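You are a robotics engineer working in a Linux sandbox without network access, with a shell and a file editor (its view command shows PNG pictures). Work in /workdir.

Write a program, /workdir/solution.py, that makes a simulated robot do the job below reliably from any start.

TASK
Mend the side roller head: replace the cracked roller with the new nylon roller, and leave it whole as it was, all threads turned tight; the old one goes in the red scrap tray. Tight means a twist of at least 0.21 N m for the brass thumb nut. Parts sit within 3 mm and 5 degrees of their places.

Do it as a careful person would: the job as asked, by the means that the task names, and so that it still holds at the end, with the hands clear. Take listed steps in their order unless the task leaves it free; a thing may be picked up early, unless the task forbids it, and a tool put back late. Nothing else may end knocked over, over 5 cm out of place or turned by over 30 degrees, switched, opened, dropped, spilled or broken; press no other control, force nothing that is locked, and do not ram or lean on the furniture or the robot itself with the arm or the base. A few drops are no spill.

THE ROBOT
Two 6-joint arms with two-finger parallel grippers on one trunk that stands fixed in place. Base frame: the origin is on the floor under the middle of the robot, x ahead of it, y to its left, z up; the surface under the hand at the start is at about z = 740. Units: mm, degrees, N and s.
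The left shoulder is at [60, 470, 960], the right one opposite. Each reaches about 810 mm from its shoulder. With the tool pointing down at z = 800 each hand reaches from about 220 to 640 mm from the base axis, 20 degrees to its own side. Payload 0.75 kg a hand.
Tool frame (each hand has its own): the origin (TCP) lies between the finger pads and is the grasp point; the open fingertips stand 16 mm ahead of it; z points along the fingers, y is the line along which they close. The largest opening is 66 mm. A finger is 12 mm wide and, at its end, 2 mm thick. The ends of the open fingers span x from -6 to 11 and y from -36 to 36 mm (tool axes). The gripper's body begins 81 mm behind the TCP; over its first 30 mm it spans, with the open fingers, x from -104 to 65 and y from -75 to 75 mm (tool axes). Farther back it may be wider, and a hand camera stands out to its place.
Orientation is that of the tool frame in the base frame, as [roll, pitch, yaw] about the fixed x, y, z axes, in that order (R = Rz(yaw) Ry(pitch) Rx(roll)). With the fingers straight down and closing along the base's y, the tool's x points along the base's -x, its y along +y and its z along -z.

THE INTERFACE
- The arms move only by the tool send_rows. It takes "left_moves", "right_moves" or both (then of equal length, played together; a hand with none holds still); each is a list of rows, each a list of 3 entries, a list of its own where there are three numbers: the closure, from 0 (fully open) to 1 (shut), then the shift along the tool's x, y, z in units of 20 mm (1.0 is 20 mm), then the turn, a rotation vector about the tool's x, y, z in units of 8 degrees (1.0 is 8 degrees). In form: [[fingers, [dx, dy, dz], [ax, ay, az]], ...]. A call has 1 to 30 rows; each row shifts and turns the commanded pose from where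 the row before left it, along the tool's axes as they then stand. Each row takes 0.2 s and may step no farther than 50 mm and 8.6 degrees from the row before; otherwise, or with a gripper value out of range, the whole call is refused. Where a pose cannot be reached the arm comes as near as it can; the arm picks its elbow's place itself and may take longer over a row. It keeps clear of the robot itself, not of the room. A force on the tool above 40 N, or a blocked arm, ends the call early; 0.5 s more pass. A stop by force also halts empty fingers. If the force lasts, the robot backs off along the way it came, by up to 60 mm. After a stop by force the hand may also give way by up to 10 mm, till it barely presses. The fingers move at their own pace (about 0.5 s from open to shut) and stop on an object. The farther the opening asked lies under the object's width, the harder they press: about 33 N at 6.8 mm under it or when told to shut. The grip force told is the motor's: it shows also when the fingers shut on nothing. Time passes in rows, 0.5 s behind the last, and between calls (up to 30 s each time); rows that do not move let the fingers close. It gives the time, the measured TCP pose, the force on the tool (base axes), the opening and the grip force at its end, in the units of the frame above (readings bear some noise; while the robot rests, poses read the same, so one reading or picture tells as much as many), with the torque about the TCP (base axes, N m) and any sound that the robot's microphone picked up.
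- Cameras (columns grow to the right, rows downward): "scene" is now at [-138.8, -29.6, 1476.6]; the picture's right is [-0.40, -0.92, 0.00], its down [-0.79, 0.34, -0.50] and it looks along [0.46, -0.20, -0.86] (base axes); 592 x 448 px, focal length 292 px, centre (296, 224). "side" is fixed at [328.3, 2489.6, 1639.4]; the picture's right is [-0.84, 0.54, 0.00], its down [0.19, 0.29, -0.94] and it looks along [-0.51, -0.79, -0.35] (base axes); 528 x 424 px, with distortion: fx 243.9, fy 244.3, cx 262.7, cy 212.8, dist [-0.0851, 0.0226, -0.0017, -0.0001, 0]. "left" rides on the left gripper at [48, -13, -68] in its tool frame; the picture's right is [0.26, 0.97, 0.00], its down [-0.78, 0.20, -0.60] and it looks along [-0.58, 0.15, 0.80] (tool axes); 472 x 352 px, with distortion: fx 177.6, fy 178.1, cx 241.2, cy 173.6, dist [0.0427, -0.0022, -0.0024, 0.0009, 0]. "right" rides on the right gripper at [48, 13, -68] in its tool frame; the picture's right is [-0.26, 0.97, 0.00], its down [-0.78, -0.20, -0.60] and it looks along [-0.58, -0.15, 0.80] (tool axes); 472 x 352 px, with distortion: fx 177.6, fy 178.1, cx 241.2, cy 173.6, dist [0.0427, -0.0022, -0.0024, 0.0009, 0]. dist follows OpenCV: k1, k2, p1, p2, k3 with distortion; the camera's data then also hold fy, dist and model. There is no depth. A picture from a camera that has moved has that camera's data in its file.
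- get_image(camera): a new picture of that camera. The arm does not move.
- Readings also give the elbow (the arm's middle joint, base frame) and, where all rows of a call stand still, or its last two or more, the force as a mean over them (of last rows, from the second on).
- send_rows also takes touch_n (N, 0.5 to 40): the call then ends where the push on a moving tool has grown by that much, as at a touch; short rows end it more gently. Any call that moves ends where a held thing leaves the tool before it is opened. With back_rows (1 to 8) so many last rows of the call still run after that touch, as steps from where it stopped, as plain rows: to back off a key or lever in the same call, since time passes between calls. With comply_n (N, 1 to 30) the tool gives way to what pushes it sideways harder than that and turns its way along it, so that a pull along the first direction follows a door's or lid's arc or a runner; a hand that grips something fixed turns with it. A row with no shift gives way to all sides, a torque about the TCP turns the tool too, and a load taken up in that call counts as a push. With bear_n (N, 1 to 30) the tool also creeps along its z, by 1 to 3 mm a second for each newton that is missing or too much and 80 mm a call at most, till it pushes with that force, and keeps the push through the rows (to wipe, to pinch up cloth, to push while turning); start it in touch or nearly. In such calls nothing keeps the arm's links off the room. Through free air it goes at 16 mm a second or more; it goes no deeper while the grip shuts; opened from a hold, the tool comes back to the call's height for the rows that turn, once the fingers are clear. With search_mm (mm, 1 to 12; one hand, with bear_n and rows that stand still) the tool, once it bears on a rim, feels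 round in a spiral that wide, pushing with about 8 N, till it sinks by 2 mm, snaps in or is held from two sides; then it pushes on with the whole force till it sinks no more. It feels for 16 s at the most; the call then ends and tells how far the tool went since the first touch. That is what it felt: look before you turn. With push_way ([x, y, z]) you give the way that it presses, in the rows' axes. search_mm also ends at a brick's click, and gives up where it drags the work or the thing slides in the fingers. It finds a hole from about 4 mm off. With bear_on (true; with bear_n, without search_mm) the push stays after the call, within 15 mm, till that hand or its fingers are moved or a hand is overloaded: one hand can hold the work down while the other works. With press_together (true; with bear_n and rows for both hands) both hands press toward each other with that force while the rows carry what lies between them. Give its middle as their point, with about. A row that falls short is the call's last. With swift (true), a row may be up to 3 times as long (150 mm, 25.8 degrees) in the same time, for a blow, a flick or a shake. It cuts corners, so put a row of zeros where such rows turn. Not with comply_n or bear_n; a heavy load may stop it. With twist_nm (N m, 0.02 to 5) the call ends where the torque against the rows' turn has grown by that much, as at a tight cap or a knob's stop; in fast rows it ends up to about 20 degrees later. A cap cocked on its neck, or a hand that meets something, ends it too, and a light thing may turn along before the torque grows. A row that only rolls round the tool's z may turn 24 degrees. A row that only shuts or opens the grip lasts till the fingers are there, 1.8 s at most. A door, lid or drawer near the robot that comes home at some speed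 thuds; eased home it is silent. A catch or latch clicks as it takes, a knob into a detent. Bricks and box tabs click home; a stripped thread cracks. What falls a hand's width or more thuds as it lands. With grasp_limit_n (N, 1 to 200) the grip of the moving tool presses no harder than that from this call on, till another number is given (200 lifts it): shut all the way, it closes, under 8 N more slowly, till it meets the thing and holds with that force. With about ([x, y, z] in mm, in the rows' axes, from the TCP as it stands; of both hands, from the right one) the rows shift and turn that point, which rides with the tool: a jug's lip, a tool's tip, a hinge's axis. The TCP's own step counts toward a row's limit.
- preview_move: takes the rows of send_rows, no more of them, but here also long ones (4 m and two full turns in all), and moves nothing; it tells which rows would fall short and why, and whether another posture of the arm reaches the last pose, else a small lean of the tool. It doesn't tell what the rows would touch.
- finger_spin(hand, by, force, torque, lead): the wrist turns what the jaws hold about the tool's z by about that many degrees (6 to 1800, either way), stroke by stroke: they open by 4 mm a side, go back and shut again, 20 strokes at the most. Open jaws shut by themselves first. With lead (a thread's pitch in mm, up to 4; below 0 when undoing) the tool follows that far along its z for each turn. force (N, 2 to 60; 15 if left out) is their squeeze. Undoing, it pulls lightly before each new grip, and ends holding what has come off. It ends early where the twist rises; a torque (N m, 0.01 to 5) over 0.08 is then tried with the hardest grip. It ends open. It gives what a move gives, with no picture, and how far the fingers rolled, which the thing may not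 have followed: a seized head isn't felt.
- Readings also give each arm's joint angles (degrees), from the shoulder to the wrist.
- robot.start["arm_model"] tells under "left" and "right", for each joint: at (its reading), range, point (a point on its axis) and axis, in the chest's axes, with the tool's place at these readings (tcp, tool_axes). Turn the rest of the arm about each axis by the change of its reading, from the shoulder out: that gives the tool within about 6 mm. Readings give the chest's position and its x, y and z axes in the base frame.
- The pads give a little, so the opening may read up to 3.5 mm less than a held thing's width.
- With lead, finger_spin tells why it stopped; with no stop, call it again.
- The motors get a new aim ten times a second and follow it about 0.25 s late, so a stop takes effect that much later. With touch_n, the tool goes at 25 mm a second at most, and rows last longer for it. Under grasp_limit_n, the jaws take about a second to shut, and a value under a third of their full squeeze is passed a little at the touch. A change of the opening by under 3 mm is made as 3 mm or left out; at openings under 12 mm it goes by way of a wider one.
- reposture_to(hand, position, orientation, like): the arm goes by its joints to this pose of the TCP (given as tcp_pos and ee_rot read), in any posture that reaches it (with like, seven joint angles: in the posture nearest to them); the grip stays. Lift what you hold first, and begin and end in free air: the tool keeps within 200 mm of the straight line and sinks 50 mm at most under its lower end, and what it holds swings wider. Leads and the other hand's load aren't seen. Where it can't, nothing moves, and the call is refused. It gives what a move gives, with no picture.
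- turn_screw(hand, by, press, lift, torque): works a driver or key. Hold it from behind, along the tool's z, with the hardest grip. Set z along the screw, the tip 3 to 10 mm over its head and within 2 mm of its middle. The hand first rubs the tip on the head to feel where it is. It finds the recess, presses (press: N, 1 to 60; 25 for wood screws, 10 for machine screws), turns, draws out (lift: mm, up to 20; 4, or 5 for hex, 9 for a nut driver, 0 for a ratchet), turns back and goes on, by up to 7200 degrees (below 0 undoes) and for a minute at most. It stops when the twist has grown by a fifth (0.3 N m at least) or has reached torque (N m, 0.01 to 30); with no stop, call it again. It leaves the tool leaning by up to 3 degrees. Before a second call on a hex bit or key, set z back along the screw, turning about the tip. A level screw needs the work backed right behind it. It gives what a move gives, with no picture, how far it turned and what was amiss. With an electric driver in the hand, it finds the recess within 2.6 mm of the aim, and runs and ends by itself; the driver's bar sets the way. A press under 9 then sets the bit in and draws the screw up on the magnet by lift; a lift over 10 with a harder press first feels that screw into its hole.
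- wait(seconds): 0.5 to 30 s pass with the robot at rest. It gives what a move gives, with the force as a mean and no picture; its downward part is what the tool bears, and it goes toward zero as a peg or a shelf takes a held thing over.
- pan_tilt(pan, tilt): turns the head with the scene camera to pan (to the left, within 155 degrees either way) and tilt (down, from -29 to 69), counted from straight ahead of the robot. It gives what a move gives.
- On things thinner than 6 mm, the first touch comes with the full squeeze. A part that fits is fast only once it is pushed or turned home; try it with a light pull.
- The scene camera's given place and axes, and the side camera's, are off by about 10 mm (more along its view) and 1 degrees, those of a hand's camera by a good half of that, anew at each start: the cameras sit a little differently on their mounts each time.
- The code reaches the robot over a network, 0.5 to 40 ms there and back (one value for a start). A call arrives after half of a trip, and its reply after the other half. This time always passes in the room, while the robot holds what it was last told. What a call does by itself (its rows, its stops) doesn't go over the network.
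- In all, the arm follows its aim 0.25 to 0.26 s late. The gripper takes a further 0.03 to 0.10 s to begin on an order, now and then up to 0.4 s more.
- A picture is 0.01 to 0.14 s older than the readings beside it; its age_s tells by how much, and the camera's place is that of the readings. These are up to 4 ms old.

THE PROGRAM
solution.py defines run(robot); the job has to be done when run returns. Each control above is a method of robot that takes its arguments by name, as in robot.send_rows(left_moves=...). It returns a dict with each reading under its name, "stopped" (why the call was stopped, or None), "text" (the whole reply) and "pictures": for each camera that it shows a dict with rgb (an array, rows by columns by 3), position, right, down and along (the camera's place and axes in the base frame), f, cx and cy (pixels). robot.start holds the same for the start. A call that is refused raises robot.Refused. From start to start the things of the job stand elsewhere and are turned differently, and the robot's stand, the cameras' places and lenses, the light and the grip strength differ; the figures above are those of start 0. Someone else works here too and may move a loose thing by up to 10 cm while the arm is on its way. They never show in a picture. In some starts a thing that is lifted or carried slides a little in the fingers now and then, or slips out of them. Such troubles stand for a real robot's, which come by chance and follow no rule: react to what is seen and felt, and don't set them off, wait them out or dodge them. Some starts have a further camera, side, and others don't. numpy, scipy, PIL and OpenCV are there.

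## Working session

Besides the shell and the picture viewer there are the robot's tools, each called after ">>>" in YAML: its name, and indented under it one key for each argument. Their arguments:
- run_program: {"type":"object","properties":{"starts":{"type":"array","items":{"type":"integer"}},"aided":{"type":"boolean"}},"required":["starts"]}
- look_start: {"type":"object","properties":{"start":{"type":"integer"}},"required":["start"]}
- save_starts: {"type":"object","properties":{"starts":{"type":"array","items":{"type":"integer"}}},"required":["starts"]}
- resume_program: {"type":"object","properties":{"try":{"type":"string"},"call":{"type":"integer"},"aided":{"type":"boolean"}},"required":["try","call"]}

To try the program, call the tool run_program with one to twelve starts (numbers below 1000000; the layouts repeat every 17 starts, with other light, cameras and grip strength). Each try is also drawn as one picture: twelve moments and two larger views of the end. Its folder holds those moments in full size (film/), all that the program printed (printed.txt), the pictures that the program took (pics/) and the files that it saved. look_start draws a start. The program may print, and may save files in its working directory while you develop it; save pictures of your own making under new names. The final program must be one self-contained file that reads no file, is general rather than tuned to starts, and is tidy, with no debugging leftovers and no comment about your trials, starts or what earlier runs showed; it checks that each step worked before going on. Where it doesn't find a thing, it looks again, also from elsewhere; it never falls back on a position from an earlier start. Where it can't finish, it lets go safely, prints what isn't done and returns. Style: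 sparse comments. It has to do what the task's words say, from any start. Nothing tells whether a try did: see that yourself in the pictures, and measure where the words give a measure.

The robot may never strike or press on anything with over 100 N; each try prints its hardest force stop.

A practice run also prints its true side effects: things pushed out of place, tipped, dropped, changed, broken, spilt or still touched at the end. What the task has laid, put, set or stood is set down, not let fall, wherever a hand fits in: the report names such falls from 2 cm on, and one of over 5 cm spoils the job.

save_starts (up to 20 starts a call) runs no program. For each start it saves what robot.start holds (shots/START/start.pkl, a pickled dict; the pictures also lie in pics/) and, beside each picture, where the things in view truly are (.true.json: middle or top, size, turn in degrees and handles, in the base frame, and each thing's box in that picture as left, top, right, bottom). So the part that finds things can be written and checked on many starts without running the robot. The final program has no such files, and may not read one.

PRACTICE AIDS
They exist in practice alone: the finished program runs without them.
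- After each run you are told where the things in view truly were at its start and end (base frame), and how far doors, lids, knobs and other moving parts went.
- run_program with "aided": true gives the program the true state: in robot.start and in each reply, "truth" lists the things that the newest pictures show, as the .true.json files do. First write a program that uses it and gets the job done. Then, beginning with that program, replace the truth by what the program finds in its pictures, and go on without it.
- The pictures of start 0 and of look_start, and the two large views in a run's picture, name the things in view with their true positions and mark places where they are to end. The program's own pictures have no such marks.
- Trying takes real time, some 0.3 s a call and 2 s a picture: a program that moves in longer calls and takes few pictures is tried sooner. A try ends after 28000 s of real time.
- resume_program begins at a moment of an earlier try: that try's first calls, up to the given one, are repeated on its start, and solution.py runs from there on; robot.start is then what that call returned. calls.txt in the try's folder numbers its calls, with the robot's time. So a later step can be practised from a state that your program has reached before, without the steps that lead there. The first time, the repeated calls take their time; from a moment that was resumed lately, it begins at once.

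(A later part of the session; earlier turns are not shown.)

```bash
cd /workdir; cat src/d_job.py | sed -n 1,520p
```

```text
# ---------------------------------------------------------------- parts

PITCH = 1.25
THREAD_TOP = 112.
TIGHT, FIRM = .29, .38
OVER_HEAD, OVER_BENCH = 134., 50.
LEANS, ROLLS = range(-39, 46, 6), range(-12, 13, 6)
HEAD = Box((-28, -113, 0), (28, 113, 121))
FOOT = Box((-42, -150, 0), (42, 150, 16))
LEAFLET = Box((0, -400, 0), (200, 400, 300))
BACK = 115.
PLATFORM = Box((-300, -700, 50), (190, 700, 92))
TRAY_WALLS = ([Box((x, -70, 0), (x + 3, 70, 30)) for x in (-60, 57)]
              + [Box((-60, y, 0), (60, y + 3, 30)) for y in (-70, 67)])
AIMS = [(-170, -350), (-170, -150), (-160, 50), (-160, 230), (-100, 400), (20, -420), (40, -200), (50, 0), (50, 200)]


def brass(r, g, b):
    return (r > 1.9 * b) & (g > 1.45 * b) & (g > .58 * r) & (r > 1.1 * g)


def red(r, g, b):
    return (r > 1.9 * g) & (r > 1.9 * b) & (g < 1.4 * b)


def golden(r, g, b):
    return (g > 1.4 * b) & (r < 1.8 * g)


def yellowed(r, g, b):
    return (g > 1.15 * b) & (r < 1.6 * g)


def grey(r, g, b):
    return (r < 1.3 * b) & (b < 1.3 * r)


def dark(r, g, b):
    return (r < 1.3 * b) & (b < 1.65 * r) & (g < 1.15)


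def white(r, g, b):
    return grey(r, g, b) & (g > 1.08)


def gripper(width):
    """Points on the hull of the fingers, between them, on the gripper's body and the camera, in the tool frame."""
    fingers = [(x, side * min(width / 2 + 2 + .43 * back, 75), 16 - back) for back in range(0, 100, 12)
               for side in (-1, 1) for x in (-2 - .37 * back, 3, 8 + .2 * back)]
    gape = [(3, y, 16) for y in np.linspace(-width / 2, width / 2, 9)]
    body = np.mgrid[-104:66:13, -75:76:15, -111:-80:30].reshape(3, -1).T
    camera = np.mgrid[35:66:15, -36:37:12, -55:-54].reshape(3, -1).T
    return np.vstack([fingers, gape, body, camera])


class Part:
    """A part with its seat, the top of its post and its present pose.

    Standing, it is gripped with the fingertips `tips` above its foot, where it is `width` wide. Fallen over, it
    is gripped at the height `belt` and tilts by one of `sides`. `looks` tests its colour against the bench's."""

    def __init__(self, name, shape, seat, rim, looks, tips, width, belt, sides):
        self.name, self.shape, self.seat, self.rim, self.looks = name, shape, seat, rim, looks
        self.tips, self.width, self.belt, self.sides = tips, width, belt, sides
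        self.pose, self.on_head, self.misses = seat, True, []
        self.opening = min(2 * shape.hi[1] + 20, 66)

    def grasp(self, lean):
        return shift(z=self.tips + 6) @ pointing(lean) @ shift(z=-10)

    def hold_for(self, pose, along, yaw, lean):
        """The tool's pose for shoving the part."""
        x, y, z = middle(self.shape, pose @ shift(along))
        return shift(x, y, max(z - 3, 11)) @ yawed(yaw) @ pointing(lean) @ shift(z=-10)

    def hull(self):
        return np.vstack([circle(self.shape.hi[0], height)[0][::3] for height in (0, self.shape.hi[2])])

    def worth_a_look(self, poses):
        """The first few poses, but for those where the part has been looked for in vain twice."""
        return [pose for pose in poses if sum(apart(pose, miss) < 20 for miss in self.misses) < 2][:3]

    def ways_to_lie(self):
        on_side = [yawed(yaw) @ lying(self.shape, side) for side in self.sides for yaw in range(0, 360, 30)]
        return [shift(), lying(self.shape, 180)] + on_side

    def ways_to_lean(self):
        """Attitudes against an edge of the head's base."""
        return [yawed(yaw) @ lying(self.shape, angle) for angle in (26, 154) for yaw in range(0, 360, 90)]

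    def settled(self, pose):
        """The pose split into an upright frame on the ground and the nearest attitude in which the part rests."""
        angle = min((0, *self.sides, 180), key=lambda angle: abs(angle - tilt(pose)))
        attitude = lying(self.shape, angle)
        centre = middle(self.shape, pose) - middle(self.shape, attitude)
        return shift(*centre) @ yawed(bearing(pose[:, 2 if angle in self.sides else 0])), attitude

    def floor(self, pose):
        return self.settled(pose)[0][2, 3]

    def props(self, pose):
        """Points of which one has to be held up if the part is to stay above the bench."""
        return self.settled(pose)[0][None, :3, 3]

    def axis(self, pose):
        """The level direction across which the jaws have to close; None if any will do."""
        return bearing(pose[:, 2]) if 30 < tilt(pose) < 150 else None

    def on_edge(self, pose):
        return False

    def least_tilt(self, held):
        """The tilt nearest to upright at which the part can be set down from this grip and will not fall back."""
        angle = np.clip(lean_in(held), LEANS[0], LEANS[-1]) - lean_in(held)
        if abs(angle) < 28:
            return angle
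        return np.sign(angle) * (max(abs(angle), *self.sides) if abs(angle) < 108 else 180)


class Bar(Part):
    """A long part that is gripped across its width."""

    def hull(self):
        x, y, z = self.shape.hi
        return np.array([(a, b, c) for a in np.linspace(-x, x, 12) for b in (-y, y) for c in (0, z)])

    def settled(self, pose):
        return shift(*middle(self.shape, pose - shift())) @ yawed(self.axis(pose)), shift()

    def props(self, pose):
        hull = apply(pose, self.hull())
        return hull[hull[:, 2] > hull[:, 2].mean() - 25]

    def axis(self, pose):
        return bearing(pose[:, 0])

    def on_edge(self, pose):
        return abs(pose[2, 1]) > .25


def thumb_nut(name, y):
    return Part(name, NUT, shift(0, y, 105), POSTS[y], golden, tips=4, width=29, belt=10.5, sides=(35, 90))


def tie_bar():
    seat = shift(z=93) @ yawed(-90)
    return Bar('tie bar', BAR, seat, max(POSTS.values()), grey, tips=4, width=28, belt=10, sides=(180,))


def steel_roller(y):
    return Part('steel roller', STEEL, shift(0, y, 64), POSTS[y], dark, tips=8, width=45.5, belt=22, sides=(77,))


def nylon_roller(y):
    return Part('nylon roller', NYLON, shift(0, y, 24), POSTS[y], white, tips=27, width=42, belt=7, sides=(107,))


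class Strokes:
    """Turns a nut stroke by stroke, with the fingertips at a steady height over the tie bar.

    A nearly upright hand just rolls. One that has to lean swings about the post, in short strokes.
    Angles count clockwise from the middle of a stroke."""

    def __init__(self, arm, nut):
        self.arm, self.nut = arm, nut
        pose = arm.facing(nut.seat[:3, 3] + (9 - nut.tips) * UP)
        lean = arm.lean_for(nut, pose, pose[2, 3] + 5)
        self.rolls = lean <= 6
        self.grasp = pose @ nut.grasp(lean if self.rolls else arm.lean_for(nut, pose @ yawed(45), pose[2, 3] + 5))
        self.axis, self.half = (self.grasp[:3, 2], 160) if self.rolls else (-UP, 45)

    def pose(self, angle):
        return turn_about(apply(self.grasp, [0, 0, 10]), self.axis * angle) @ self.grasp

    def angle(self):
        return gap(self.grasp, self.arm.pose())[3:] @ self.axis

    def swing(self, start, end, pace=24, press=0., arch=0., **options):
        """Set the fingers, then turn the hand between two angles. True if stopped early."""
        if self.rolls:
            n = int(abs(end - start) / pace) + 1
            return self.arm.rows([STILL] + [np.array([0, 0, press, 0, 0, end - start]) / n] * n, **options)
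        poses = [shift(z=arch * np.sin(np.pi * t ** .7) - press * t) @ self.pose(start + (end - start) * t)
                 for t in np.linspace(0, 1, int(abs(end - start) / 7.5) + 2)]
        return self.arm.follow(poses[1:], origin=poses[0], first=[STILL], **options)

    def swing_open(self, angle):
        """A leaning hand sags as the arm draws in, so it goes back in an arch."""
        self.arm.closure, start = 1 - 42 / 66, self.angle()
        if self.swing(start, angle, arch=abs(angle - start) / 13, twist_nm=.2):
            raise Failed(f'the fingers have caught on something beside the {self.nut.name}')
        self.centre(angle)

    def centre(self, angle):
        for allowed in (2, 4, 4):
            miss = self.arm.miss(self.pose(angle)) * [1, 1, 1, 0]
            if np.linalg.norm(miss) > allowed:
                self.arm.trim(.6 * miss)

    def stroke(self, start, end, **options):
        """Go back to the start with open fingers and turn the nut to the end. True if stopped early."""
        arm, nut = self.arm, self.nut
        self.swing_open(start)
        arm.closure = 1 - 18 / 66
        if self.swing(start, end, **options):
            arm.grip(42)
            self.centre(self.angle())
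            return True
        if not arm.holds(nut):
            raise Failed(f'the fingers find no hold on the {nut.name}')
        height = np.clip(nut.pose[2, 3] + (start - end) / 360 * PITCH, nut.seat[2, 3], THREAD_TOP)
        nut.pose = shift(z=height - nut.seat[2, 3]) @ nut.seat
        return False

    def undo(self, turns):
        """Ends in the middle of a stroke, with the nut gripped."""
        for _ in range(int(np.ceil((360 * turns - self.half) / (2 * self.half)))):
            self.stroke(self.half, -self.half)
        self.stroke(self.half, 0)

    def run_down(self):
        """Turn the nut until it binds: the first turn with a light push, the last ones slowly."""
        for turned in range(0, 9 * 360, 2 * self.half):
            pace = 24 if self.nut.pose[2, 3] > self.nut.seat[2, 3] + 2.5 else 8
            if self.stroke(-self.half, self.half, pace=pace, press=2 * (turned < 360), twist_nm=.15):
                return

    def tighten(self):
        """Turn on in small steps until the nut is firm, and let go. Gives the twist that it has taken."""
        self.stroke(-30, -22)
        felt = [0]
        while len(felt) < 15 and felt[-1] < FIRM:
            self.arm.rows([np.r_[0, 0, 0, -4 * self.arm.pose()[2, :3]], STILL])
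            felt.append(self.arm.twist_felt())
        self.swing_open(0)
        return max(felt)


# ---------------------------------------------------------------- the job

class Job:
    def __init__(self, robot):
        self.robot = robot
        self.arms = self.left, self.right = Arm(robot, 'left'), Arm(robot, 'right')
        self.nuts = [thumb_nut('right thumb nut', min(POSTS)), thumb_nut('left thumb nut', max(POSTS))]
        self.bar = tie_bar()
        self.steels, self.nylons = [steel_roller(y) for y in POSTS], [nylon_roller(y) for y in POSTS]
        self.parts = self.nylons + self.steels + [self.bar] + self.nuts
        self.tray = self.active = None

    # ---- seeing

    def head_bodies(self, but=None):
        return [(BASE, shift())] + AXLES + [(p.shape, p.pose) for p in self.parts if p.on_head and p is not but]

    def platform(self, arm):
        return PLATFORM, inv(arm.head) @ shift(z=BENCH_Z)

    def loose_parts(self, arm, but=None):
        return [p for p in self.parts if not p.on_head and p not in (but, arm.load)]

    def loose_bodies(self, arm, but=None):
        return [(p.shape, p.pose) for p in self.loose_parts(arm, but)] + [self.platform(arm)]

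    def covers(self, arm, T, part=None):
        """What may hide the part, or else the head, in a picture that has the head at pose T."""
        bodies = self.loose_bodies(arm, part) + (self.head_bodies(part) if part else [])
        held = [(arm.load.shape, inv(arm.mount) @ arm.held)] if arm.load else []
        return held + [(shape, T @ pose) for shape, pose in bodies]

    def share_hidden(self, arm, tool, part, pose):
        T = inv(tool @ arm.mount)
        return covered(apply(T @ pose, part.hull()), self.covers(arm, T, part)).mean()

    def observe(self, arm):
        """Take a picture; measure the held part and correct the arm's model from what shows of the head."""
        view = arm.look()
        if arm.load:
            self.measure_load(arm, view)
        T, A = arm.expect(view)
        for slide, cov in ((0, arm.cov), (14, arm.cov + PLAY)):
            fit = Fit(view, T, A @ cov @ A.T, self.head_bodies(), self.covers(arm, T), slide)
            view.anchored = bool(fit.quality > .6 and fit.count > (120 if slide else 60) and fit.surprise < 7)
            if view.anchored:
                arm.cov = cov
                arm.learn(fit.x, fit.cov, A)
                break
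        view.T = inv(arm.camera(view))
        return view

    def look_for(self, arm, part):
        """Take a picture, follow other parts that have been nudged, and blank out the edges of all else."""
        view = self.observe(arm)
        for other in self.loose_parts(arm, part) * view.anchored:
            evidence, pose = self.fit_part(arm, view, other, other.pose, 18)
            if evidence > 200 and apart(pose, other.pose) > 5:
                other.pose = pose
        view.hide_edges(outline(view, view.T, self.head_bodies(part) + self.loose_bodies(arm, part))[1])
        return view

    def measure_load(self, arm, view):
        """Look for the held part where it was, then where it may have slid or tipped to."""
        yaw = .5 if arm.load.shape is BAR else .01
        slid = [twist([0, 0, z, roll, 0, 0]) @ arm.held for z in (0, 10) for roll in (0, -25, 25)]
        for guesses, slide, cov in (([arm.held], 0, spread(1.5, 1, 1.5, 2, 4, yaw)),
                                    (slid, 24, spread(5, 2, 5, 6, 10, yaw))):
            fit = max((Fit(view, inv(arm.mount) @ guess, cov, [(arm.load.shape, shift())], slide=slide)
                       for guess in guesses), key=lambda fit: fit.quality)
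            if fit.quality > .55:
                arm.held = arm.mount @ fit.T
                return

    def calibrate(self, arm):
        """Measure where the hand camera really sits."""
        for x, y, enough in ((380, 250, .8), (330, 330, .7), (420, 200, .6)):
            self.travel(arm, arm.vantage([x, y * np.sign(arm.shoulder()[1]), 0], 260, 10))
            views = []
            for width in (18, 66):
                arm.grip(width)
                views.append(arm.look())
            arm.mount, quality = find_mount(views, arm.given)
            if quality > enough:
                return
        raise Failed(f'the {arm.side} camera does not make out its fingers')

    def find_head(self, arm, aims):
        """Look for two brass nuts at the right distance with the head's outline under them."""
        for aim in aims:
            self.travel(arm, arm.vantage([*aim, 60], 280, 28))
            view = arm.look()
            T, eye = inv(arm.camera(view)), arm.camera(view)[:3, 3]
            nuts = [view.on_plane(T, blob.mean(0), 118) for blob in view.blobs(brass, 25)[:8]]
            for p, q in combinations(nuts, 2):
                row = (q - p) * np.sign(q[1] - p[1])
                if not 130 < np.linalg.norm(row) < 220:
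                    continue
                centre = eye + ((p + q) / 2 - eye) * 170 / np.linalg.norm(row)
                fit = Fit(view, T @ shift(*centre) @ yawed(bearing(row) - 90), spread(5, 5, 8, 3, 3, 3),
                          [(shape, shift(z=-118) @ pose) for shape, pose in self.head_bodies()],
                          reaches=(8, 6, 4, 3, 2, 2))
                if fit.quality > .55:
                    arm.anchor(view, fit.T @ shift(z=-118))
                    self.travel(arm, arm.vantage([0, 0, 60], 200, 25))
                    view = self.observe(arm)
                    if view.anchored:
                        return view
                    raise Failed(f'the {arm.side} camera has lost sight of the head')
        raise Failed('the roller head is not to be seen')

    def find_cracked(self, view):
        """The post whose nylon roller has yellowed."""
        yellow = []
        for roller in self.nylons:
            uv = outline(view, view.T @ roller.seat, [(NYLON, shift())], self.covers(self.right, view.T, roller))[1]
            r, g, b = np.median(view.colours((uv + uv.mean(0)) / 2), 0) if len(uv) > 10 else np.ones(3)
            yellow.append((r + g) / (2 * b))
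        if max(yellow) < 1.2 * np.median(yellow):
            raise Failed('none of the rollers looks cracked')
        return int(np.argmax(yellow))

    def find_tray(self, arm):
        aims = [(0, -230), (0, -380), (-130, -300), (0, 230), (-180, 0)]
        aims = aims if self.tray is None else [self.tray[:2, 3]] + aims
        for _ in range(8):
            self.travel(arm, arm.vantage([*aims.pop(0), 0], 230, 20))
            view = self.observe(arm)
            for blob in view.blobs(red, 400)[:2]:
                centre, sides, angle = cv2.minAreaRect(view.on_plane(view.T, blob, 22)[:, :2].astype(np.float32))
                if 105 < min(sides) < 150 and 125 < max(sides) < 175:
                    self.tray = shift(*centre) @ yawed(angle + 90 * (sides[0] > sides[1]))
                    return
                if 50 < min(sides) and max(sides) < 200 and np.hypot(*centre) < 500:
                    aims.insert(0, np.array(centre) + 25 * unit(centre - arm.shoulder()[:2]))
            if not aims:
                break
        raise Failed('the scrap tray is not to be seen')

    def colours_around(self, arm, view, place):
        points = apply(view.T @ place, np.vstack([circle(r, 0)[0] for r in (15, 30, 45)]))
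        uv = view.pixels(points)
        return view.colours(uv[view.shows(uv) & ~covered(points, self.covers(arm, view.T))]) + 5

    def fit_part(self, arm, view, part, guess, slide):
        """How strongly the loose part shows near the guess, and its pose there.

        Toward the leaflet and the other things on the bench, the fit has to be better. The bar counts for more
        with each hole that shows, and for less on edge, where its thin side fits any single line."""
        ground, covers = part.settled(guess)[0], self.covers(arm, view.T, part)
        rocks = (12 if part.on_edge(guess) else .3, 8) if part.shape is BAR else (2, 2)
        cov = spread(5, 5, 5, *rocks, .01 if part.axis(guess) is None else 8)
        bodies = [(part.shape, inv(ground) @ guess)]
        fit = Fit(view, view.T @ ground, cov, bodies, covers, slide)
        least = .68 if guess[0, 3] > BACK or guess[1, 3] > 350 else .6 if tilt(guess) < 45 else .45
        if (fit.quality < least or fit.count < (.25 if part.shape is BAR else .4) * len(silhouette(fit.T, bodies))
                or part.looks(*tints(view, fit.uv).T).mean() < .3):
            return 0, guess
        pose = inv(view.T) @ fit.T @ inv(ground) @ guess
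        holes = view.holes_seen(view.T @ pose, covers) if part.shape is BAR else []
        ground, attitude = part.settled(pose)
        if abs(tilt(attitude) - tilt(pose)) < 4:
            pose = ground @ attitude
        if sum(holes) < len(holes) / 2 or not self.may_lie(arm, part, pose):
            return 0, guess
        return fit.evidence * (1 + sum(holes)) / (2 if part.on_edge(guess) else 1), pose

    def may_lie(self, arm, part, pose):
        """Whether the part would rest on something there, within the work area and not inside another thing."""
        others = [(BASE, shift())] + [(p.shape, p.pose) for p in self.parts if p is not part]
        free = clearance([middle(part.shape, pose)], others) > min(part.shape.hi[1:] * (.6, .3))
        rests = part.floor(pose) < 14 or pose[0, 3] < 80 and self.room(arm, part.props(pose), part) < 14
        return free and rests and apply(pose, part.hull())[:, 2].min() > -14 and (pose[:2, 3] < (260, 460)).all()

    def fit_any_way(self, arm, view, part, guess, slide):
        """As fit_part, but the part may turn out to lie in another way than guessed, or at another depth."""
        if part.shape is BAR:
            others = [(pose, 0) for pose in self.bar_poses(arm, view) if apart(pose, guess) < 130]
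        else:
            point, others = middle(part.shape, guess), []
            ray, ways = point - inv(view.T)[:3, 3], part.ways_to_lie()
            if BASE.distance(point[None])[0] < part.shape.hi[0] + 5:
                ways += [shift(z=BASE.hi[2]) @ way for way in ways] + part.ways_to_lean()
            else:
                ways = [shift(z=part.floor(guess)) @ way for way in ways]
            for way in ways:
                to_point = point - middle(part.shape, way)
                others.append((shift(*to_point - ray * to_point[2] / ray[2]) @ way, slide))
        return max((self.fit_part(arm, view, part, *start) for start in [(guess, slide)] + others),
                   key=lambda fit: fit[0])

    def spot(self, arm, part, guess, fit):
        """Take a picture from close by. True if the part shows near the guess."""
        evidence, pose = fit(arm, self.look_for(arm, part), part, guess, 18)
        if evidence > 200:
            part.pose = pose
        else:
            part.misses.append(guess)
        return evidence > 200

    def bar_poses(self, arm, view):
        """Poses for the bar that lay its holes on dark specks: flat, on edge, leaning or on top of the head."""
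        slopes = [(14 + 1.3 * abs(rise), rise) for rise in range(-60, 61, 12)]
        covers = self.covers(arm, view.T, self.bar)
        for height, rise in slopes + list(product((105, 120), (-24, -12, 0, 12, 24))):
            a, b = (view.on_plane(view.T, view.specks, z) for z in (height, height + rise))
            for i, j in np.argwhere((abs(np.linalg.norm(a[:, None] - b, axis=2) - 85) < 5) & (a[:, :1] < 200)):
                x = unit(b[j] - a[i])
                y = unit(np.cross(UP, x))
                for roll in range(-90, 91, 30) if height < 20 else (0,):
                    pose = frame(np.c_[x, y, np.cross(x, y)] @ rot([roll, 0, 0]), a[i]) @ shift(z=-12)
                    if view.holes_seen(view.T @ pose, covers).sum() > 1 and self.may_lie(arm, self.bar, pose):
                        yield pose

    def sightings(self, arm, part):
        """Take a picture from afar. Gives the poses where the part seems to lie, on the bench or on the head."""
        view = self.look_for(arm, part)
        if part.shape is BAR:
            fits = [self.fit_part(arm, view, part, pose, 0) for pose in self.bar_poses(arm, view)]
        else:
            places = [shift(x, y) for x in range(-300, 251, 50) for y in range(-600, 451, 50)]
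            places += [shift(0, y, z) for y in range(-100, 101, 50) for z in (64, 105)]
            nodes = [place @ way for place in places for way in part.ways_to_lie() if apart(place, inv(view.T)) < 380]
            guesses = sweep(view, view.T, part.shape, view.patches(part.looks), nodes, self.covers(arm, view.T, part))
            fits = [self.fit_any_way(arm, view, part, guess, 6) for guess in guesses]
        return distinct(part.shape, [fit for fit in fits if fit[0] > 200])

    def viewpoint(self, arm, part, pose):
        """A hand, this one if it can, and its pose for a close, slanting and open view of the part."""
        point, near = middle(part.shape, pose), 140 if part.shape is BAR else 85
        ways = product(self.arms, (near, near + 50, near + 120), (20, 10, 0, -20, -35), range(-120, 121, 20))
        ways = sorted(ways, key=lambda way: 60 * (way[0] is not arm) + way[1] / 2 - way[2] + abs(way[3]) / 3)
        for hand, far, lean, yaw in ways:
            tool = hand.facing(point) @ yawed(yaw) @ pointing(lean) @ shift(z=-far)
            if (hand.stretch(tool) > 300 and self.room(hand, apply(tool, gripper(66))) > 20 and hand.suits(tool)
                    and self.share_hidden(hand, tool, part, pose) < .3):
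                return hand, tool
        return arm, arm.vantage(point, 250, 3)

    def locate(self, arm, part):
        """Look closely at the loose part's last place, then all around, and closely at whatever may be it."""
        last, guesses = part.pose[:2, 3], part.worth_a_look([part.pose])
        aims = sorted(AIMS, key=lambda aim: np.hypot(*aim - last + (100, 0)))
        aims.insert(0, last + 50 * unit(arm.shoulder()[:2] - last))
        while guesses or aims:
            if guesses:
                hand, tool = self.viewpoint(arm, part, guesses[0])
                self.travel(hand, tool)
                if self.spot(hand, part, guesses.pop(0), self.fit_any_way):
                    return
            else:
                point = np.r_[aims.pop(0), 0]
                hand = arm if arm.stretch(arm.facing(point) @ pointing(20)) < SPAN else self.nearer(part, shift(*point))
                self.travel(hand, hand.vantage(point, 270, 3))
                guesses = part.worth_a_look(self.sightings(hand, part))
        raise Failed(f'the {part.name} is not to be seen')

    def pose_on_post(self, arm, view, part):
        """The part's pose if it shows on its post, straight or cocked; else None."""
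        straight = [shift(z=z) @ part.seat for z in np.arange(0, part.rim - part.seat[2, 3], 6)]
        cocked = [pose @ frame(rot(v)) for pose in straight[-4:] for v in 15 * circle(1, 0)[0][::4]]
        for guesses, play, lean in ((straight, .7, 1), (cocked * (part.shape is not BAR), 2, 6)):
            cov = spread(play, play, 3, lean, lean, .5 if part.shape is BAR else .01)
            fits = [Fit(view, view.T @ guess, cov, [(part.shape, shift())], self.covers(arm, view.T, part))
                    for guess in guesses]
            for fit in sorted(fits, key=lambda fit: -fit.quality)[:1]:
                if fit.quality > .55 and apart(inv(view.T) @ fit.T, part.seat) < 2 + 2 * play:
                    return inv(view.T) @ fit.T

    def check_post(self, arm, part):
        """Look whether the part is on its post. True if it sits right down on its seat."""
        for distance, lean in ((110, 35), (150, 45)):
            self.travel(arm, arm.vantage(part.seat[:3, 3] * [1, 1, 0] + 100 * UP, distance, lean))
            pose = self.pose_on_post(arm, self.observe(arm), part)
            if pose is not None:
                seated = pose[2, 3] < part.seat[2, 3] + 2.5 and tilt(pose) < 5
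                part.pose, part.on_head = part.seat if seated else pose, True
                return seated
        part.on_head = False
        return False
```

```bash
cd /workdir; cat src/d_job.py | sed -n 520,1014p
```

```text
        return False

    # ---- planning

    def room(self, arm, points, but=None, floor=-np.inf):
        """The least distance from the points to the things around, but for what makes up the floor under them.

        The leaflet leans back behind all the parts."""
        back = max(BACK, *(p.pose[0, 3] + 30 for p in self.parts))
        things = [(FOOT, shift()), (LEAFLET, frame(rot([0, 27, 0]), (back, 0, 0))), self.platform(arm)]
        things += [(Box((-8, -8, 0), (8, 8, top)), shift(0, y)) for y, top in POSTS.items()]
        things += [(p.shape, p.pose) for p in self.parts if p is not but] + [(wall, self.tray) for wall in TRAY_WALLS]
        return clearance(np.maximum(points, (-np.inf, -np.inf, floor + 12)), things)

    def turned(self, arm, part, pose):
        """An upright pose of the part, turned toward the arm as far as the part's symmetry allows."""
        ahead = arm.facing(pose[:3, 3])
        return ahead @ yawed(wrapped(bearing(pose[:, 0]) - bearing(ahead[:, 0]), 180) if part.shape is BAR else 0)

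    def nearer(self, part, pose):
        return min(self.arms, key=lambda arm: arm.stretch(self.turned(arm, part, pose) @ part.grasp(0)))

    def ease(self, arm, part, pose, grasp):
        """The room that the open hand has at a grasp; none if the arm is ill placed for it."""
        room = self.room(arm, apply(grasp, gripper(part.opening)), part, part.floor(pose))
        return room if room and arm.suits(shift(z=20) @ grasp) else 0

    def grips(self, arm, part, pose, leans, rolls=(0,)):
        """The hand's yaws, leans and rolls that can lift a loose part; none under the platform or on edge."""
        if part.on_edge(pose) or apply(arm.head @ pose, part.hull())[:, 0].min() < PLATFORM.hi[0] + 5:
            return []
        axis, ahead = part.axis(pose), bearing(arm.shoulder() - pose[:3, 3])
        if axis is None:
            return list(product(range(-125, 126, 25), leans, [0]))
        return list(product([wrapped(axis - ahead), wrapped(axis - ahead + 180)], leans, rolls))

    def grasp_for(self, arm, part, pose, grip):
        """The tool's pose for that grip, with the fingertips clear of the ground."""
        yaw, lean, roll = grip
        point = apply(pose, [0, 0, part.tips + 6 if tilt(pose) < 30 else part.belt])
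        yaw += bearing(arm.shoulder() - point)
        if part.axis(pose) is not None:
            yaw += wrapped(part.axis(pose) - yaw, 180)
        grasp = shift(*point) @ yawed(yaw) @ frame(rot([roll, 0, 0])) @ pointing(lean) @ shift(z=-10)
        tips = apply(grasp, list(product((-2, 8), (-part.opening / 2, part.opening / 2), [16])))
        return shift(z=max(part.floor(pose) + 1 - tips[:, 2].min(), 0)) @ grasp

    def grip_ease(self, arm, part, pose, grip):
        return self.ease(arm, part, pose, self.grasp_for(arm, part, pose, grip))

    def tilt_after(self, arm, part, pose, grip):
        return abs(part.least_tilt(inv(self.grasp_for(arm, part, pose, grip)) @ pose))

    def plain_grip(self, arm, part, pose, least=0):
        """A grip with which this hand can go on to fit the part; None if it has to be moved or stood up first."""
        grips = sorted(self.grips(arm, part, pose, range(least, least + 17, 2)), key=lambda g: g[1] + abs(g[0]) / 5)
        return next((grip for margin in (12, 6) for grip in grips
                     if tilt(pose) < 6 and self.grip_ease(arm, part, pose, grip) > margin), None)

    def any_grip(self, part, user):
        """The hand and grip that bring the loose part nearest to upright; None if it cannot be lifted.

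        There is little room to pass the bar on, so its user had better take it."""
        pose, detour = part.pose, 60 * (part.shape is BAR)
        choices = [(arm, grip) for arm in self.arms for grip in self.grips(arm, part, pose, LEANS, ROLLS)]
        choices.sort(key=lambda c: 2 * self.tilt_after(c[0], part, pose, c[1]) + np.abs(c[1]) @ (.2, 1, 4)
                     + detour * (c[0] is not user))
        return next(((arm, grip) for margin in (10, 5) for arm, grip in choices
                     if self.grip_ease(arm, part, pose, grip) > margin), None)

    def any_hold(self, part):
        """A hand and a way to get its fingers around the part, if only askew or off its middle."""
        turns = range(0, 360, 180 if part.shape is BAR else 30)
        alongs = range(-90, 91, 30) if part.shape is BAR else (0,)
        holds = product(alongs, [(part.axis(part.pose) or 0) + turn for turn in turns], LEANS)
        holds = sorted(holds, key=lambda hold: abs(hold[0]) / 3 + abs(hold[2]))
        for margin in (10, 5, 1):
            for hold, arm in product(holds, self.arms):
                grasp = part.hold_for(part.pose, *hold)
                if self.ease(arm, part, part.pose, grasp) > margin and arm.suits(grasp @ shift(z=-55)):
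                    return arm, hold
        raise Failed(f'the {part.name} lies where no hand can take it')

    def crowding(self, arm, part):
        """Another loose part that stands close by this one and is easy to take away; else None."""
        hull = apply(part.pose, part.hull())
        return next((other for other in self.loose_parts(arm, part)
                     if clearance(hull, [(other.shape, other.pose)]) < 15 and not self.in_tray(other)
                     and self.plain_grip(self.nearer(other, other.seat), other, other.pose)), None)

    def serves(self, part, place, users):
        """Whether the work can go on from that place: the users take the part there, or a hand tips it further."""
        ground, attitude = part.settled(place)
        pose = ground @ attitude
        if tilt(pose) < 1:
            return all(user.lean_for(part, self.turned(user, part, pose), 100) <= 5
                       and self.plain_grip(user, part, pose) for user in users)
        return any(self.tilt_after(arm, part, pose, grip) < tilt(pose) - 45
                   and self.grip_ease(arm, part, pose, grip) > 16
                   for arm in self.arms for grip in self.grips(arm, part, pose, LEANS))

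    def free_places(self, arm, part, users):
        """Poses on the bench for the held part, roomy ones first. The far right is kept for the bar.

        Where none serves, any will do that lies toward the users, or at last the one that the part came from."""
        attitude = lying(part.shape, part.least_tilt(arm.held))
        yaws, right = ((0,), -300) if part.shape is BAR else (range(-100, 101, 25), -120)
        for first, around, margin, anywhere in ((right, 45, 18, False), (-360, 22, 8, False), (-360, 22, 8, True)):
            near = shift(-110, right if (users[0] if users and anywhere else arm) is self.right else 200)
            grid = [(shift(x, y), yaw) for x in range(-215, -79, 15) for y in range(first, 301, 20) for yaw in yaws]
            for spot, yaw in sorted(grid, key=lambda entry: apart(entry[0], near) + abs(entry[1]) / 3):
                place = self.turned(arm, part, spot @ yawed(90)) @ yawed(yaw) @ attitude
                if (self.room(arm, apply(place, part.hull()), part) > around
                        and self.ease(arm, part, place, place @ inv(arm.held)) > margin
                        and (anywhere or self.serves(part, place, users))):
                    yield place
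        if apart(part.pose, part.seat) > 12:
            yield arm.taken_at @ arm.held

    # ---- moving

    def park(self, arm):
        side = np.sign(arm.shoulder()[1])
        self.travel(arm, arm.facing(apply(inv(arm.head), [260, 350 * side, BENCH_Z + 260])) @ pointing(0))
        self.active = None

    def travel(self, arm, goal):
        """Go up, across and down to the goal.

        A load is carried low where nothing tall is near. The long bar leaves the head, and comes to it, crosswise."""
        if self.active not in (None, arm):
            self.park(self.active)
        self.active = arm
        hull = np.vstack([gripper(arm.width)] + ([apply(arm.held, arm.load.hull())] if arm.load else []))
        route, path = [arm.pose(), goal], []
        front, rear = sorted(route, key=lambda pose: pose[0, 3])
        if arm.load is self.bar and rear[0, 3] > -70 > front[0, 3]:
            route.insert(1, shift(y=(rear - front)[1, 3]) @ front)
        for pose in (pose for leg in zip(route, route[1:]) for pose in arm.between(*leg, 24)):
            points = apply(pose, hull)
            tall = (HEAD.distance(points * [1, 1, 0]) < 40) | (apply(arm.head, points)[:, 0] < PLATFORM.hi[0] + 10)
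            rise = (np.where(tall | (not arm.load), OVER_HEAD, OVER_BENCH) - points[:, 2]).max()
            if arm.load and not path and rise > 0:
                path.append(shift(z=min(rise, 16)) @ pose)
            path.append(arm.within_reach(shift(z=rise) @ pose) if rise > 0 else pose)
        if arm.go(*path, goal):
            raise Failed(f'the {arm.side} arm has met something on its way')

    def clasp(self, arm, part):
        """Shut the fingers on the part. False if they do not hold it."""
        arm.grip(0)
        if arm.holds(part):
            arm.take_on(part, inv(arm.pose()) @ part.pose)
        else:
            arm.grip(part.opening)
        return arm.load is part

    def let_go(self, arm, pose, on_head=False):
        part, arm.load = arm.load, None
        part.pose, part.on_head = pose, on_head
        arm.grip(part.opening)

    def rise(self, arm, height):
        arm.go(arm.within_reach(shift(z=height) @ arm.pose()), step=12)

    def reach_for(self, arm, part, grasp):
        """Bring the open fingers down around a part on the head."""
        over = max(part.rim, part.pose[2, 3] + part.shape.hi[2]) - apply(grasp, [0, 0, 16])[2]
        self.travel(arm, arm.within_reach(shift(z=over + 50) @ grasp))
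        arm.grip(part.opening)
        self.observe(arm)
        arm.go(shift(z=max(over + 12, 24)) @ grasp, step=12)
        if not self.observe(arm).anchored:
            raise Failed(f'the {arm.side} camera has lost sight of the head')
        arm.go(arm.above(grasp, 20), step=8, lead=1)
        if not arm.glide(grasp):
            raise Failed(f'something is in the way of the {part.name}')

    def draw_off(self, arm, part):
        """Lift the held part straight up off its post."""
        pose = upright(arm.pose() @ arm.held)
        clear = shift(*(part.seat - pose)[:2, 3], part.rim + 14 - pose[2, 3]) @ pose @ inv(arm.held)
        for _ in range(4):
            arm.go(clear, step=6)
            if (arm.pose() @ arm.held)[2, 3] > part.rim + 6:
                self.observe(arm)
                return
        self.let_go(arm, part.seat, True)
        raise Failed(f'the {part.name} does not come off its post')

    def take_off(self, arm, part):
        band = shift(z=part.tips + 10)
        pose = self.turned(arm, part, part.pose @ band) @ inv(band)
        lean = arm.lean_for(part, pose, part.rim + 20)
        for _ in range(3):
            self.reach_for(arm, part, pose @ part.grasp(lean))
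            if self.clasp(arm, part):
                return self.draw_off(arm, part)
        raise Failed(f'the fingers find no hold on the {part.name}')

    def close_in(self, arm, part, plan, back):
        """Bring the open fingers around a loose part, from so far back. The plan gives the grasp for its pose.

        False if the part is not where it was seen, or if something is in the way."""
        before = part.pose
        self.travel(arm, shift(*back) @ plan(before))
        arm.grip(part.opening)
        if self.share_hidden(arm, arm.pose(), part, before) > .6:
            self.observe(arm)
        elif not self.spot(arm, part, before, self.fit_part) or apart(before, part.pose) > 12:
            return False
        grasp = plan(part.pose)
        arm.go(shift(*back / 2) @ grasp, step=8, lead=1)
        arm.go(grasp, step=5, lead=1, touch_n=12)
        return arm.miss(grasp)[2] > -5

    def pick_up(self, arm, part, grip):
        """True if the loose part comes up in the fingers."""
        if not (self.close_in(arm, part, lambda pose: self.grasp_for(arm, part, pose, grip), 40 * UP)
                and self.clasp(arm, part)):
            return False
        pose = arm.pose() @ arm.held
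        for _ in range(3):
            arm.go(shift(z=30) @ (upright(pose) if part.shape is BAR else pose) @ inv(arm.held), step=10)
            if (arm.pose() @ arm.held)[2, 3] > pose[2, 3] + 10:
                self.observe(arm)
                return True
        self.let_go(arm, pose)
        return False

    def shove(self, part):
        """Slide a part along the bench to where there is most room. A bar that stands on edge is pushed over."""
        arm, hold = self.any_hold(part)
        back = -55 * part.hold_for(part.pose, *hold)[:3, 2]

        def room_after(way):
            hull, floor = apply(part.pose, part.hull()), part.floor(part.pose)
            return sum(min(self.ease(arm, part, part.pose, shift(*way * far) @ arm.pose()),
                           self.room(arm, hull + way * far, part, floor)) for far in (15, 30, 45, 60))

        def slide(ways, far):
            before = arm.pose()
            arm.go(shift(*far * max(ways, key=room_after)) @ before, step=6, lead=1, touch_n=15)
            part.pose = shift(*(arm.pose() - before)[:2, 3]) @ part.pose

        if self.close_in(arm, part, lambda pose: part.hold_for(pose, *hold), back):
            width = arm.grip(0)
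            slide(circle(1, 0)[0], 60)
            arm.grip(part.opening)
            if part.shape is BAR and width < 20:
                self.rise(arm, 21 - (arm.pose() @ arm.tip())[2, 3])
                slide([arm.pose()[:3, 1], -arm.pose()[:3, 1]], 45)
        arm.go(shift(*back) @ arm.pose(), step=10)

    def lower(self, arm, pose, within=2.):
        """Lower the held part toward the pose until it bears on something; give its height over the pose."""
        height = (arm.pose() @ arm.held)[2, 3] - pose[2, 3]
        for _ in range(6):
            touched = arm.go(shift(z=-8) @ pose @ inv(arm.held), step=4, lead=0, touch_n=4)
            before, height = height, (arm.pose() @ arm.held)[2, 3] - pose[2, 3]
            if touched and height < within or before - height < 1:
                break
        return height

    def set_down(self, arm, place, ground=None, slack=9):
        """Stand the held part at the place. False if the ground there has another colour or lies higher."""
        self.travel(arm, shift(z=45) @ place @ inv(arm.held))
        view = self.observe(arm)
        if ground and ground(*self.colours_around(arm, view, place).T).mean() < .85:
            return False
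        arm.go(shift(z=6 + slack) @ place @ inv(arm.held), step=10)
        if self.lower(arm, place, 4) > slack:
            self.rise(arm, 30)
            return False
        self.let_go(arm, arm.pose() @ arm.held)
        self.rise(arm, 45)
        return True

    def put_aside(self, arm, users=()):
        """A part that touches down early at one place after another hangs lower in the fingers than thought."""
        part = arm.load
        for place in self.free_places(arm, part, users):
            if all(apart(place, other) >= 50 for other in arm.tried):
                arm.tried.append(place)
                if self.set_down(arm, place, slack=1 + 8 * len(arm.tried)):
                    return
        raise Failed(f'there is no room on the bench for the {part.name}')

    def slip_on(self, arm, part, rest):
        """Put the held part over its post and lower it to the height where it rests."""
        seat, enough = self.turned(arm, part, part.seat), max(2, (part.rim - rest) / 10)
        rim, bottom = shift(z=part.rim - seat[2, 3]) @ seat, shift(z=rest - seat[2, 3]) @ seat
        aside = shift(y=-2 * arm.mount[1, 3] * (part.shape is BAR))
        for _ in range(4):
            self.travel(arm, arm.within_reach(shift(z=45) @ rim @ inv(arm.held) @ aside))
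            self.observe(arm)
            arm.go(arm.above(rim @ inv(arm.held), 26), step=10)
            if not self.observe(arm).anchored:
                continue
            arm.glide(rim @ inv(arm.held), 4)
            height = self.lower(arm, bottom)
            for _ in range(3):
                if height < enough:
                    break
                arm.rows([STILL] * 5, bear_n=5, search_mm=3, push_way=(-arm.pose()[2, :3]).tolist())
                before, height = height, self.lower(arm, bottom)
                if before - height < 2 or apart(arm.pose() @ arm.held, seat) > 8:
                    break
            if height < enough and apart(arm.pose() @ arm.held, seat) < 8:
                return
            self.draw_off(arm, part)
        raise Failed(f'the {part.name} does not go onto its post')

    def reach_for_nut(self, arm, nut):
        """The hand stops a little high, as it settles once the wrist turns."""
        strokes = Strokes(arm, nut)
        self.reach_for(arm, nut, shift(z=4) @ strokes.grasp)
        return strokes

    def unscrew(self, arm, nut):
        """Ends with the nut gripped and lifted to the tip of its post."""
        strokes = self.reach_for_nut(arm, nut)
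        for turns in (max(THREAD_TOP - nut.pose[2, 3], 0) / PITCH + .7, 1, 1, 2, 2):
            strokes.undo(turns)
            before = arm.pose()
            arm.go(shift(z=13) @ before, step=5, touch_n=10)
            if arm.pose()[2, 3] > before[2, 3] + 2:
                return arm.take_on(nut, inv(before) @ nut.pose)
        raise Failed(f'the {nut.name} does not come off')

    def screw_down(self, arm, nut):
        """True if the nut has taken the twist."""
        strokes = self.reach_for_nut(arm, nut)
        strokes.run_down()
        felt = strokes.tighten()
        self.rise(arm, 45)
        return felt > TIGHT

    # ---- the steps

    def make_handy(self, arm, part, least=0):
        """Find a loose part, and move it or tip it until it stands where this hand can take it. Gives that grip."""
        for _ in range(8):
            self.locate(arm, part)
            grip = self.plain_grip(arm, part, part.pose, least)
            if grip:
                return grip
            neighbour = self.crowding(arm, part)
            helper, grip = self.any_grip(part, arm) or (None, None)
            if neighbour:
                self.lay_ready(neighbour)
            elif helper is None:
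                self.shove(part)
            elif self.pick_up(helper, part, grip):
                self.put_aside(helper, [arm])
        raise Failed(f'the {part.name} does not come to stand within reach')

    def take(self, arm, part, least=0):
        if part.on_head:
            return self.unscrew(arm, part) if part.shape is NUT else self.take_off(arm, part)
        if not any(self.pick_up(arm, part, self.make_handy(arm, part, least)) for _ in range(5)):
            raise Failed(f'the fingers find no hold on the {part.name}')

    def lay_ready(self, part):
        """Get the part off the head and onto a free place where the hand that is to fit it can take it."""
        arm = self.nearer(part, part.seat)
        if not part.on_head:
            self.make_handy(arm, part)
            if self.room(arm, apply(part.pose, part.hull()), part) > 20 and not self.in_tray(part):
                return
        self.take(arm, part)
        self.put_aside(arm, [arm])

    def in_tray(self, part):
        return (abs(middle(part.shape, inv(self.tray) @ part.pose)) < (50, 60, 40)).all()

    def scrap(self, part):
        arm = self.nearer(part, part.seat)
        if not part.on_head:
            self.locate(arm, part)
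            if self.in_tray(part):
                return
        self.find_tray(arm)
        self.take(arm, part)
        if not self.set_down(arm, arm.facing(self.tray[:3, 3] + 4 * UP), red):
            raise Failed('the scrap tray is not free below the hand')
        self.locate(arm, part)
        if not self.in_tray(part):
            raise Failed(f'the {part.name} is not in the scrap tray')

    def fit_on(self, part):
        arm = self.nearer(part, part.seat)
        rest = THREAD_TOP if part.shape is NUT else part.seat[2, 3]
        if not part.on_head or part.pose[2, 3] > rest + 2.5 or tilt(part.pose) > 5:
            self.take(arm, part, arm.lean_for(part, self.turned(arm, part, part.seat), part.rim + 26))
            self.slip_on(arm, part, rest)
            self.let_go(arm, shift(z=rest - part.seat[2, 3]) @ part.seat, True)
            self.rise(arm, part.rim + 45 - rest - part.tips)
        tight = part.shape is not NUT or self.screw_down(arm, part)
        if not self.check_post(arm, part):
            if part.shape is NUT and part.on_head and tight:
                self.unscrew(arm, part)
            raise Failed(f'the {part.name} does not sit on its seat')
        if not tight:
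            raise Failed(f'the {part.name} is not tight')

    def survey(self):
        self.calibrate(self.left)
        self.calibrate(self.right)
        view = self.find_head(self.right, [(470, -80), (470, -200), (450, 50), (380, -120), (560, -120), (470, -320)])
        post = self.find_cracked(view)
        self.old, self.new, self.steel = self.nylons[post], nylon_roller(list(POSTS)[post]), self.steels[post]
        self.old.name, self.old.looks = 'cracked roller', yellowed
        self.new.name, self.new.on_head, self.new.pose = 'new nylon roller', False, shift(-100, 200)
        self.find_tray(self.right)
        self.left.head = self.right.head
        self.find_head(self.left, [(0, 0), (0, -70), (-50, 40), (50, -20)])
        self.parts.append(self.new)

    def steps(self):
        right_nut, left_nut = self.nuts
        return [('lay the new roller ready', self.lay_ready, self.new),
                ('take off the left thumb nut', self.lay_ready, left_nut),
                ('take off the right thumb nut', self.lay_ready, right_nut),
                ('take off the tie bar', self.lay_ready, self.bar),
                ('take off the steel roller', self.lay_ready, self.steel),
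                ('put the cracked roller in the scrap tray', self.scrap, self.old),
                ('fit the new roller', self.fit_on, self.new),
                ('refit the steel roller', self.fit_on, self.steel),
                ('refit the tie bar', self.fit_on, self.bar),
                ('refit and tighten the right thumb nut', self.fit_on, right_nut),
                ('refit and tighten the left thumb nut', self.fit_on, left_nut)]

    # ---- troubles

    def free_hand(self):
        """Set down what the working hand still holds, or note where it lost it, and bring the hand clear.

        Low on a post the fingers may have shut on the post itself, so there they do not pull."""
        arm = self.active
        if arm is None:
            return
        part, arm.load = arm.load, None
        arm.rows([STILL] * 3)
        if part:
            pose = arm.pose() @ arm.held
            if arm.pinches():
                arm.load, arm.pinch = part, arm.width
                if apart(pose, part.seat) > 12 or pose[2, 3] > part.rim:
                    return self.put_aside(arm)
                self.lower(arm, shift(z=part.seat[2, 3] - pose[2, 3]) @ pose)
            arm.load, part.pose = None, shift(z=-pose[2, 3]) @ upright(pose)
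        arm.grip(arm.width + 10)
        self.rise(arm, max(OVER_HEAD + 10 - (arm.pose() @ arm.tip())[2, 3], 5))
        arm.grip(66)

    def attempt(self, step, *parts):
        """Do a step. After a failure, look whether its part is on its post and try again."""
        trouble = None
        for _ in range(6):
            try:
                if trouble:
                    print(f'Trying again because {trouble}.')
                    self.free_hand()
                    for part in parts:
                        part.misses = []
                        if part is not self.new or not self.old.on_head:
                            self.check_post(self.nearer(part, part.seat), part)
                return step(*parts)
            except (Failed, self.robot.Refused) as failure:
                trouble = failure
        raise trouble

    def withdraw(self):
        self.free_hand()
        if self.active:
            self.park(self.active)


def run(robot):
    job, steps = Job(robot), None
    try:
        job.attempt(job.survey)
        steps = job.steps()
        while steps:
            job.attempt(*steps[0][1:])
            steps.pop(0)
        print('The roller is replaced and the head is whole again.')
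    except (Failed, robot.Refused) as trouble:
        left = '; '.join(step[0] for step in steps) if steps else 'the whole job'
        print(f'Stopped because {trouble}. Not done: {left}.')
    try:
        job.attempt(job.withdraw)
    except (Failed, robot.Refused) as trouble:
        print(f'The hands are not clear because {trouble}.')
```

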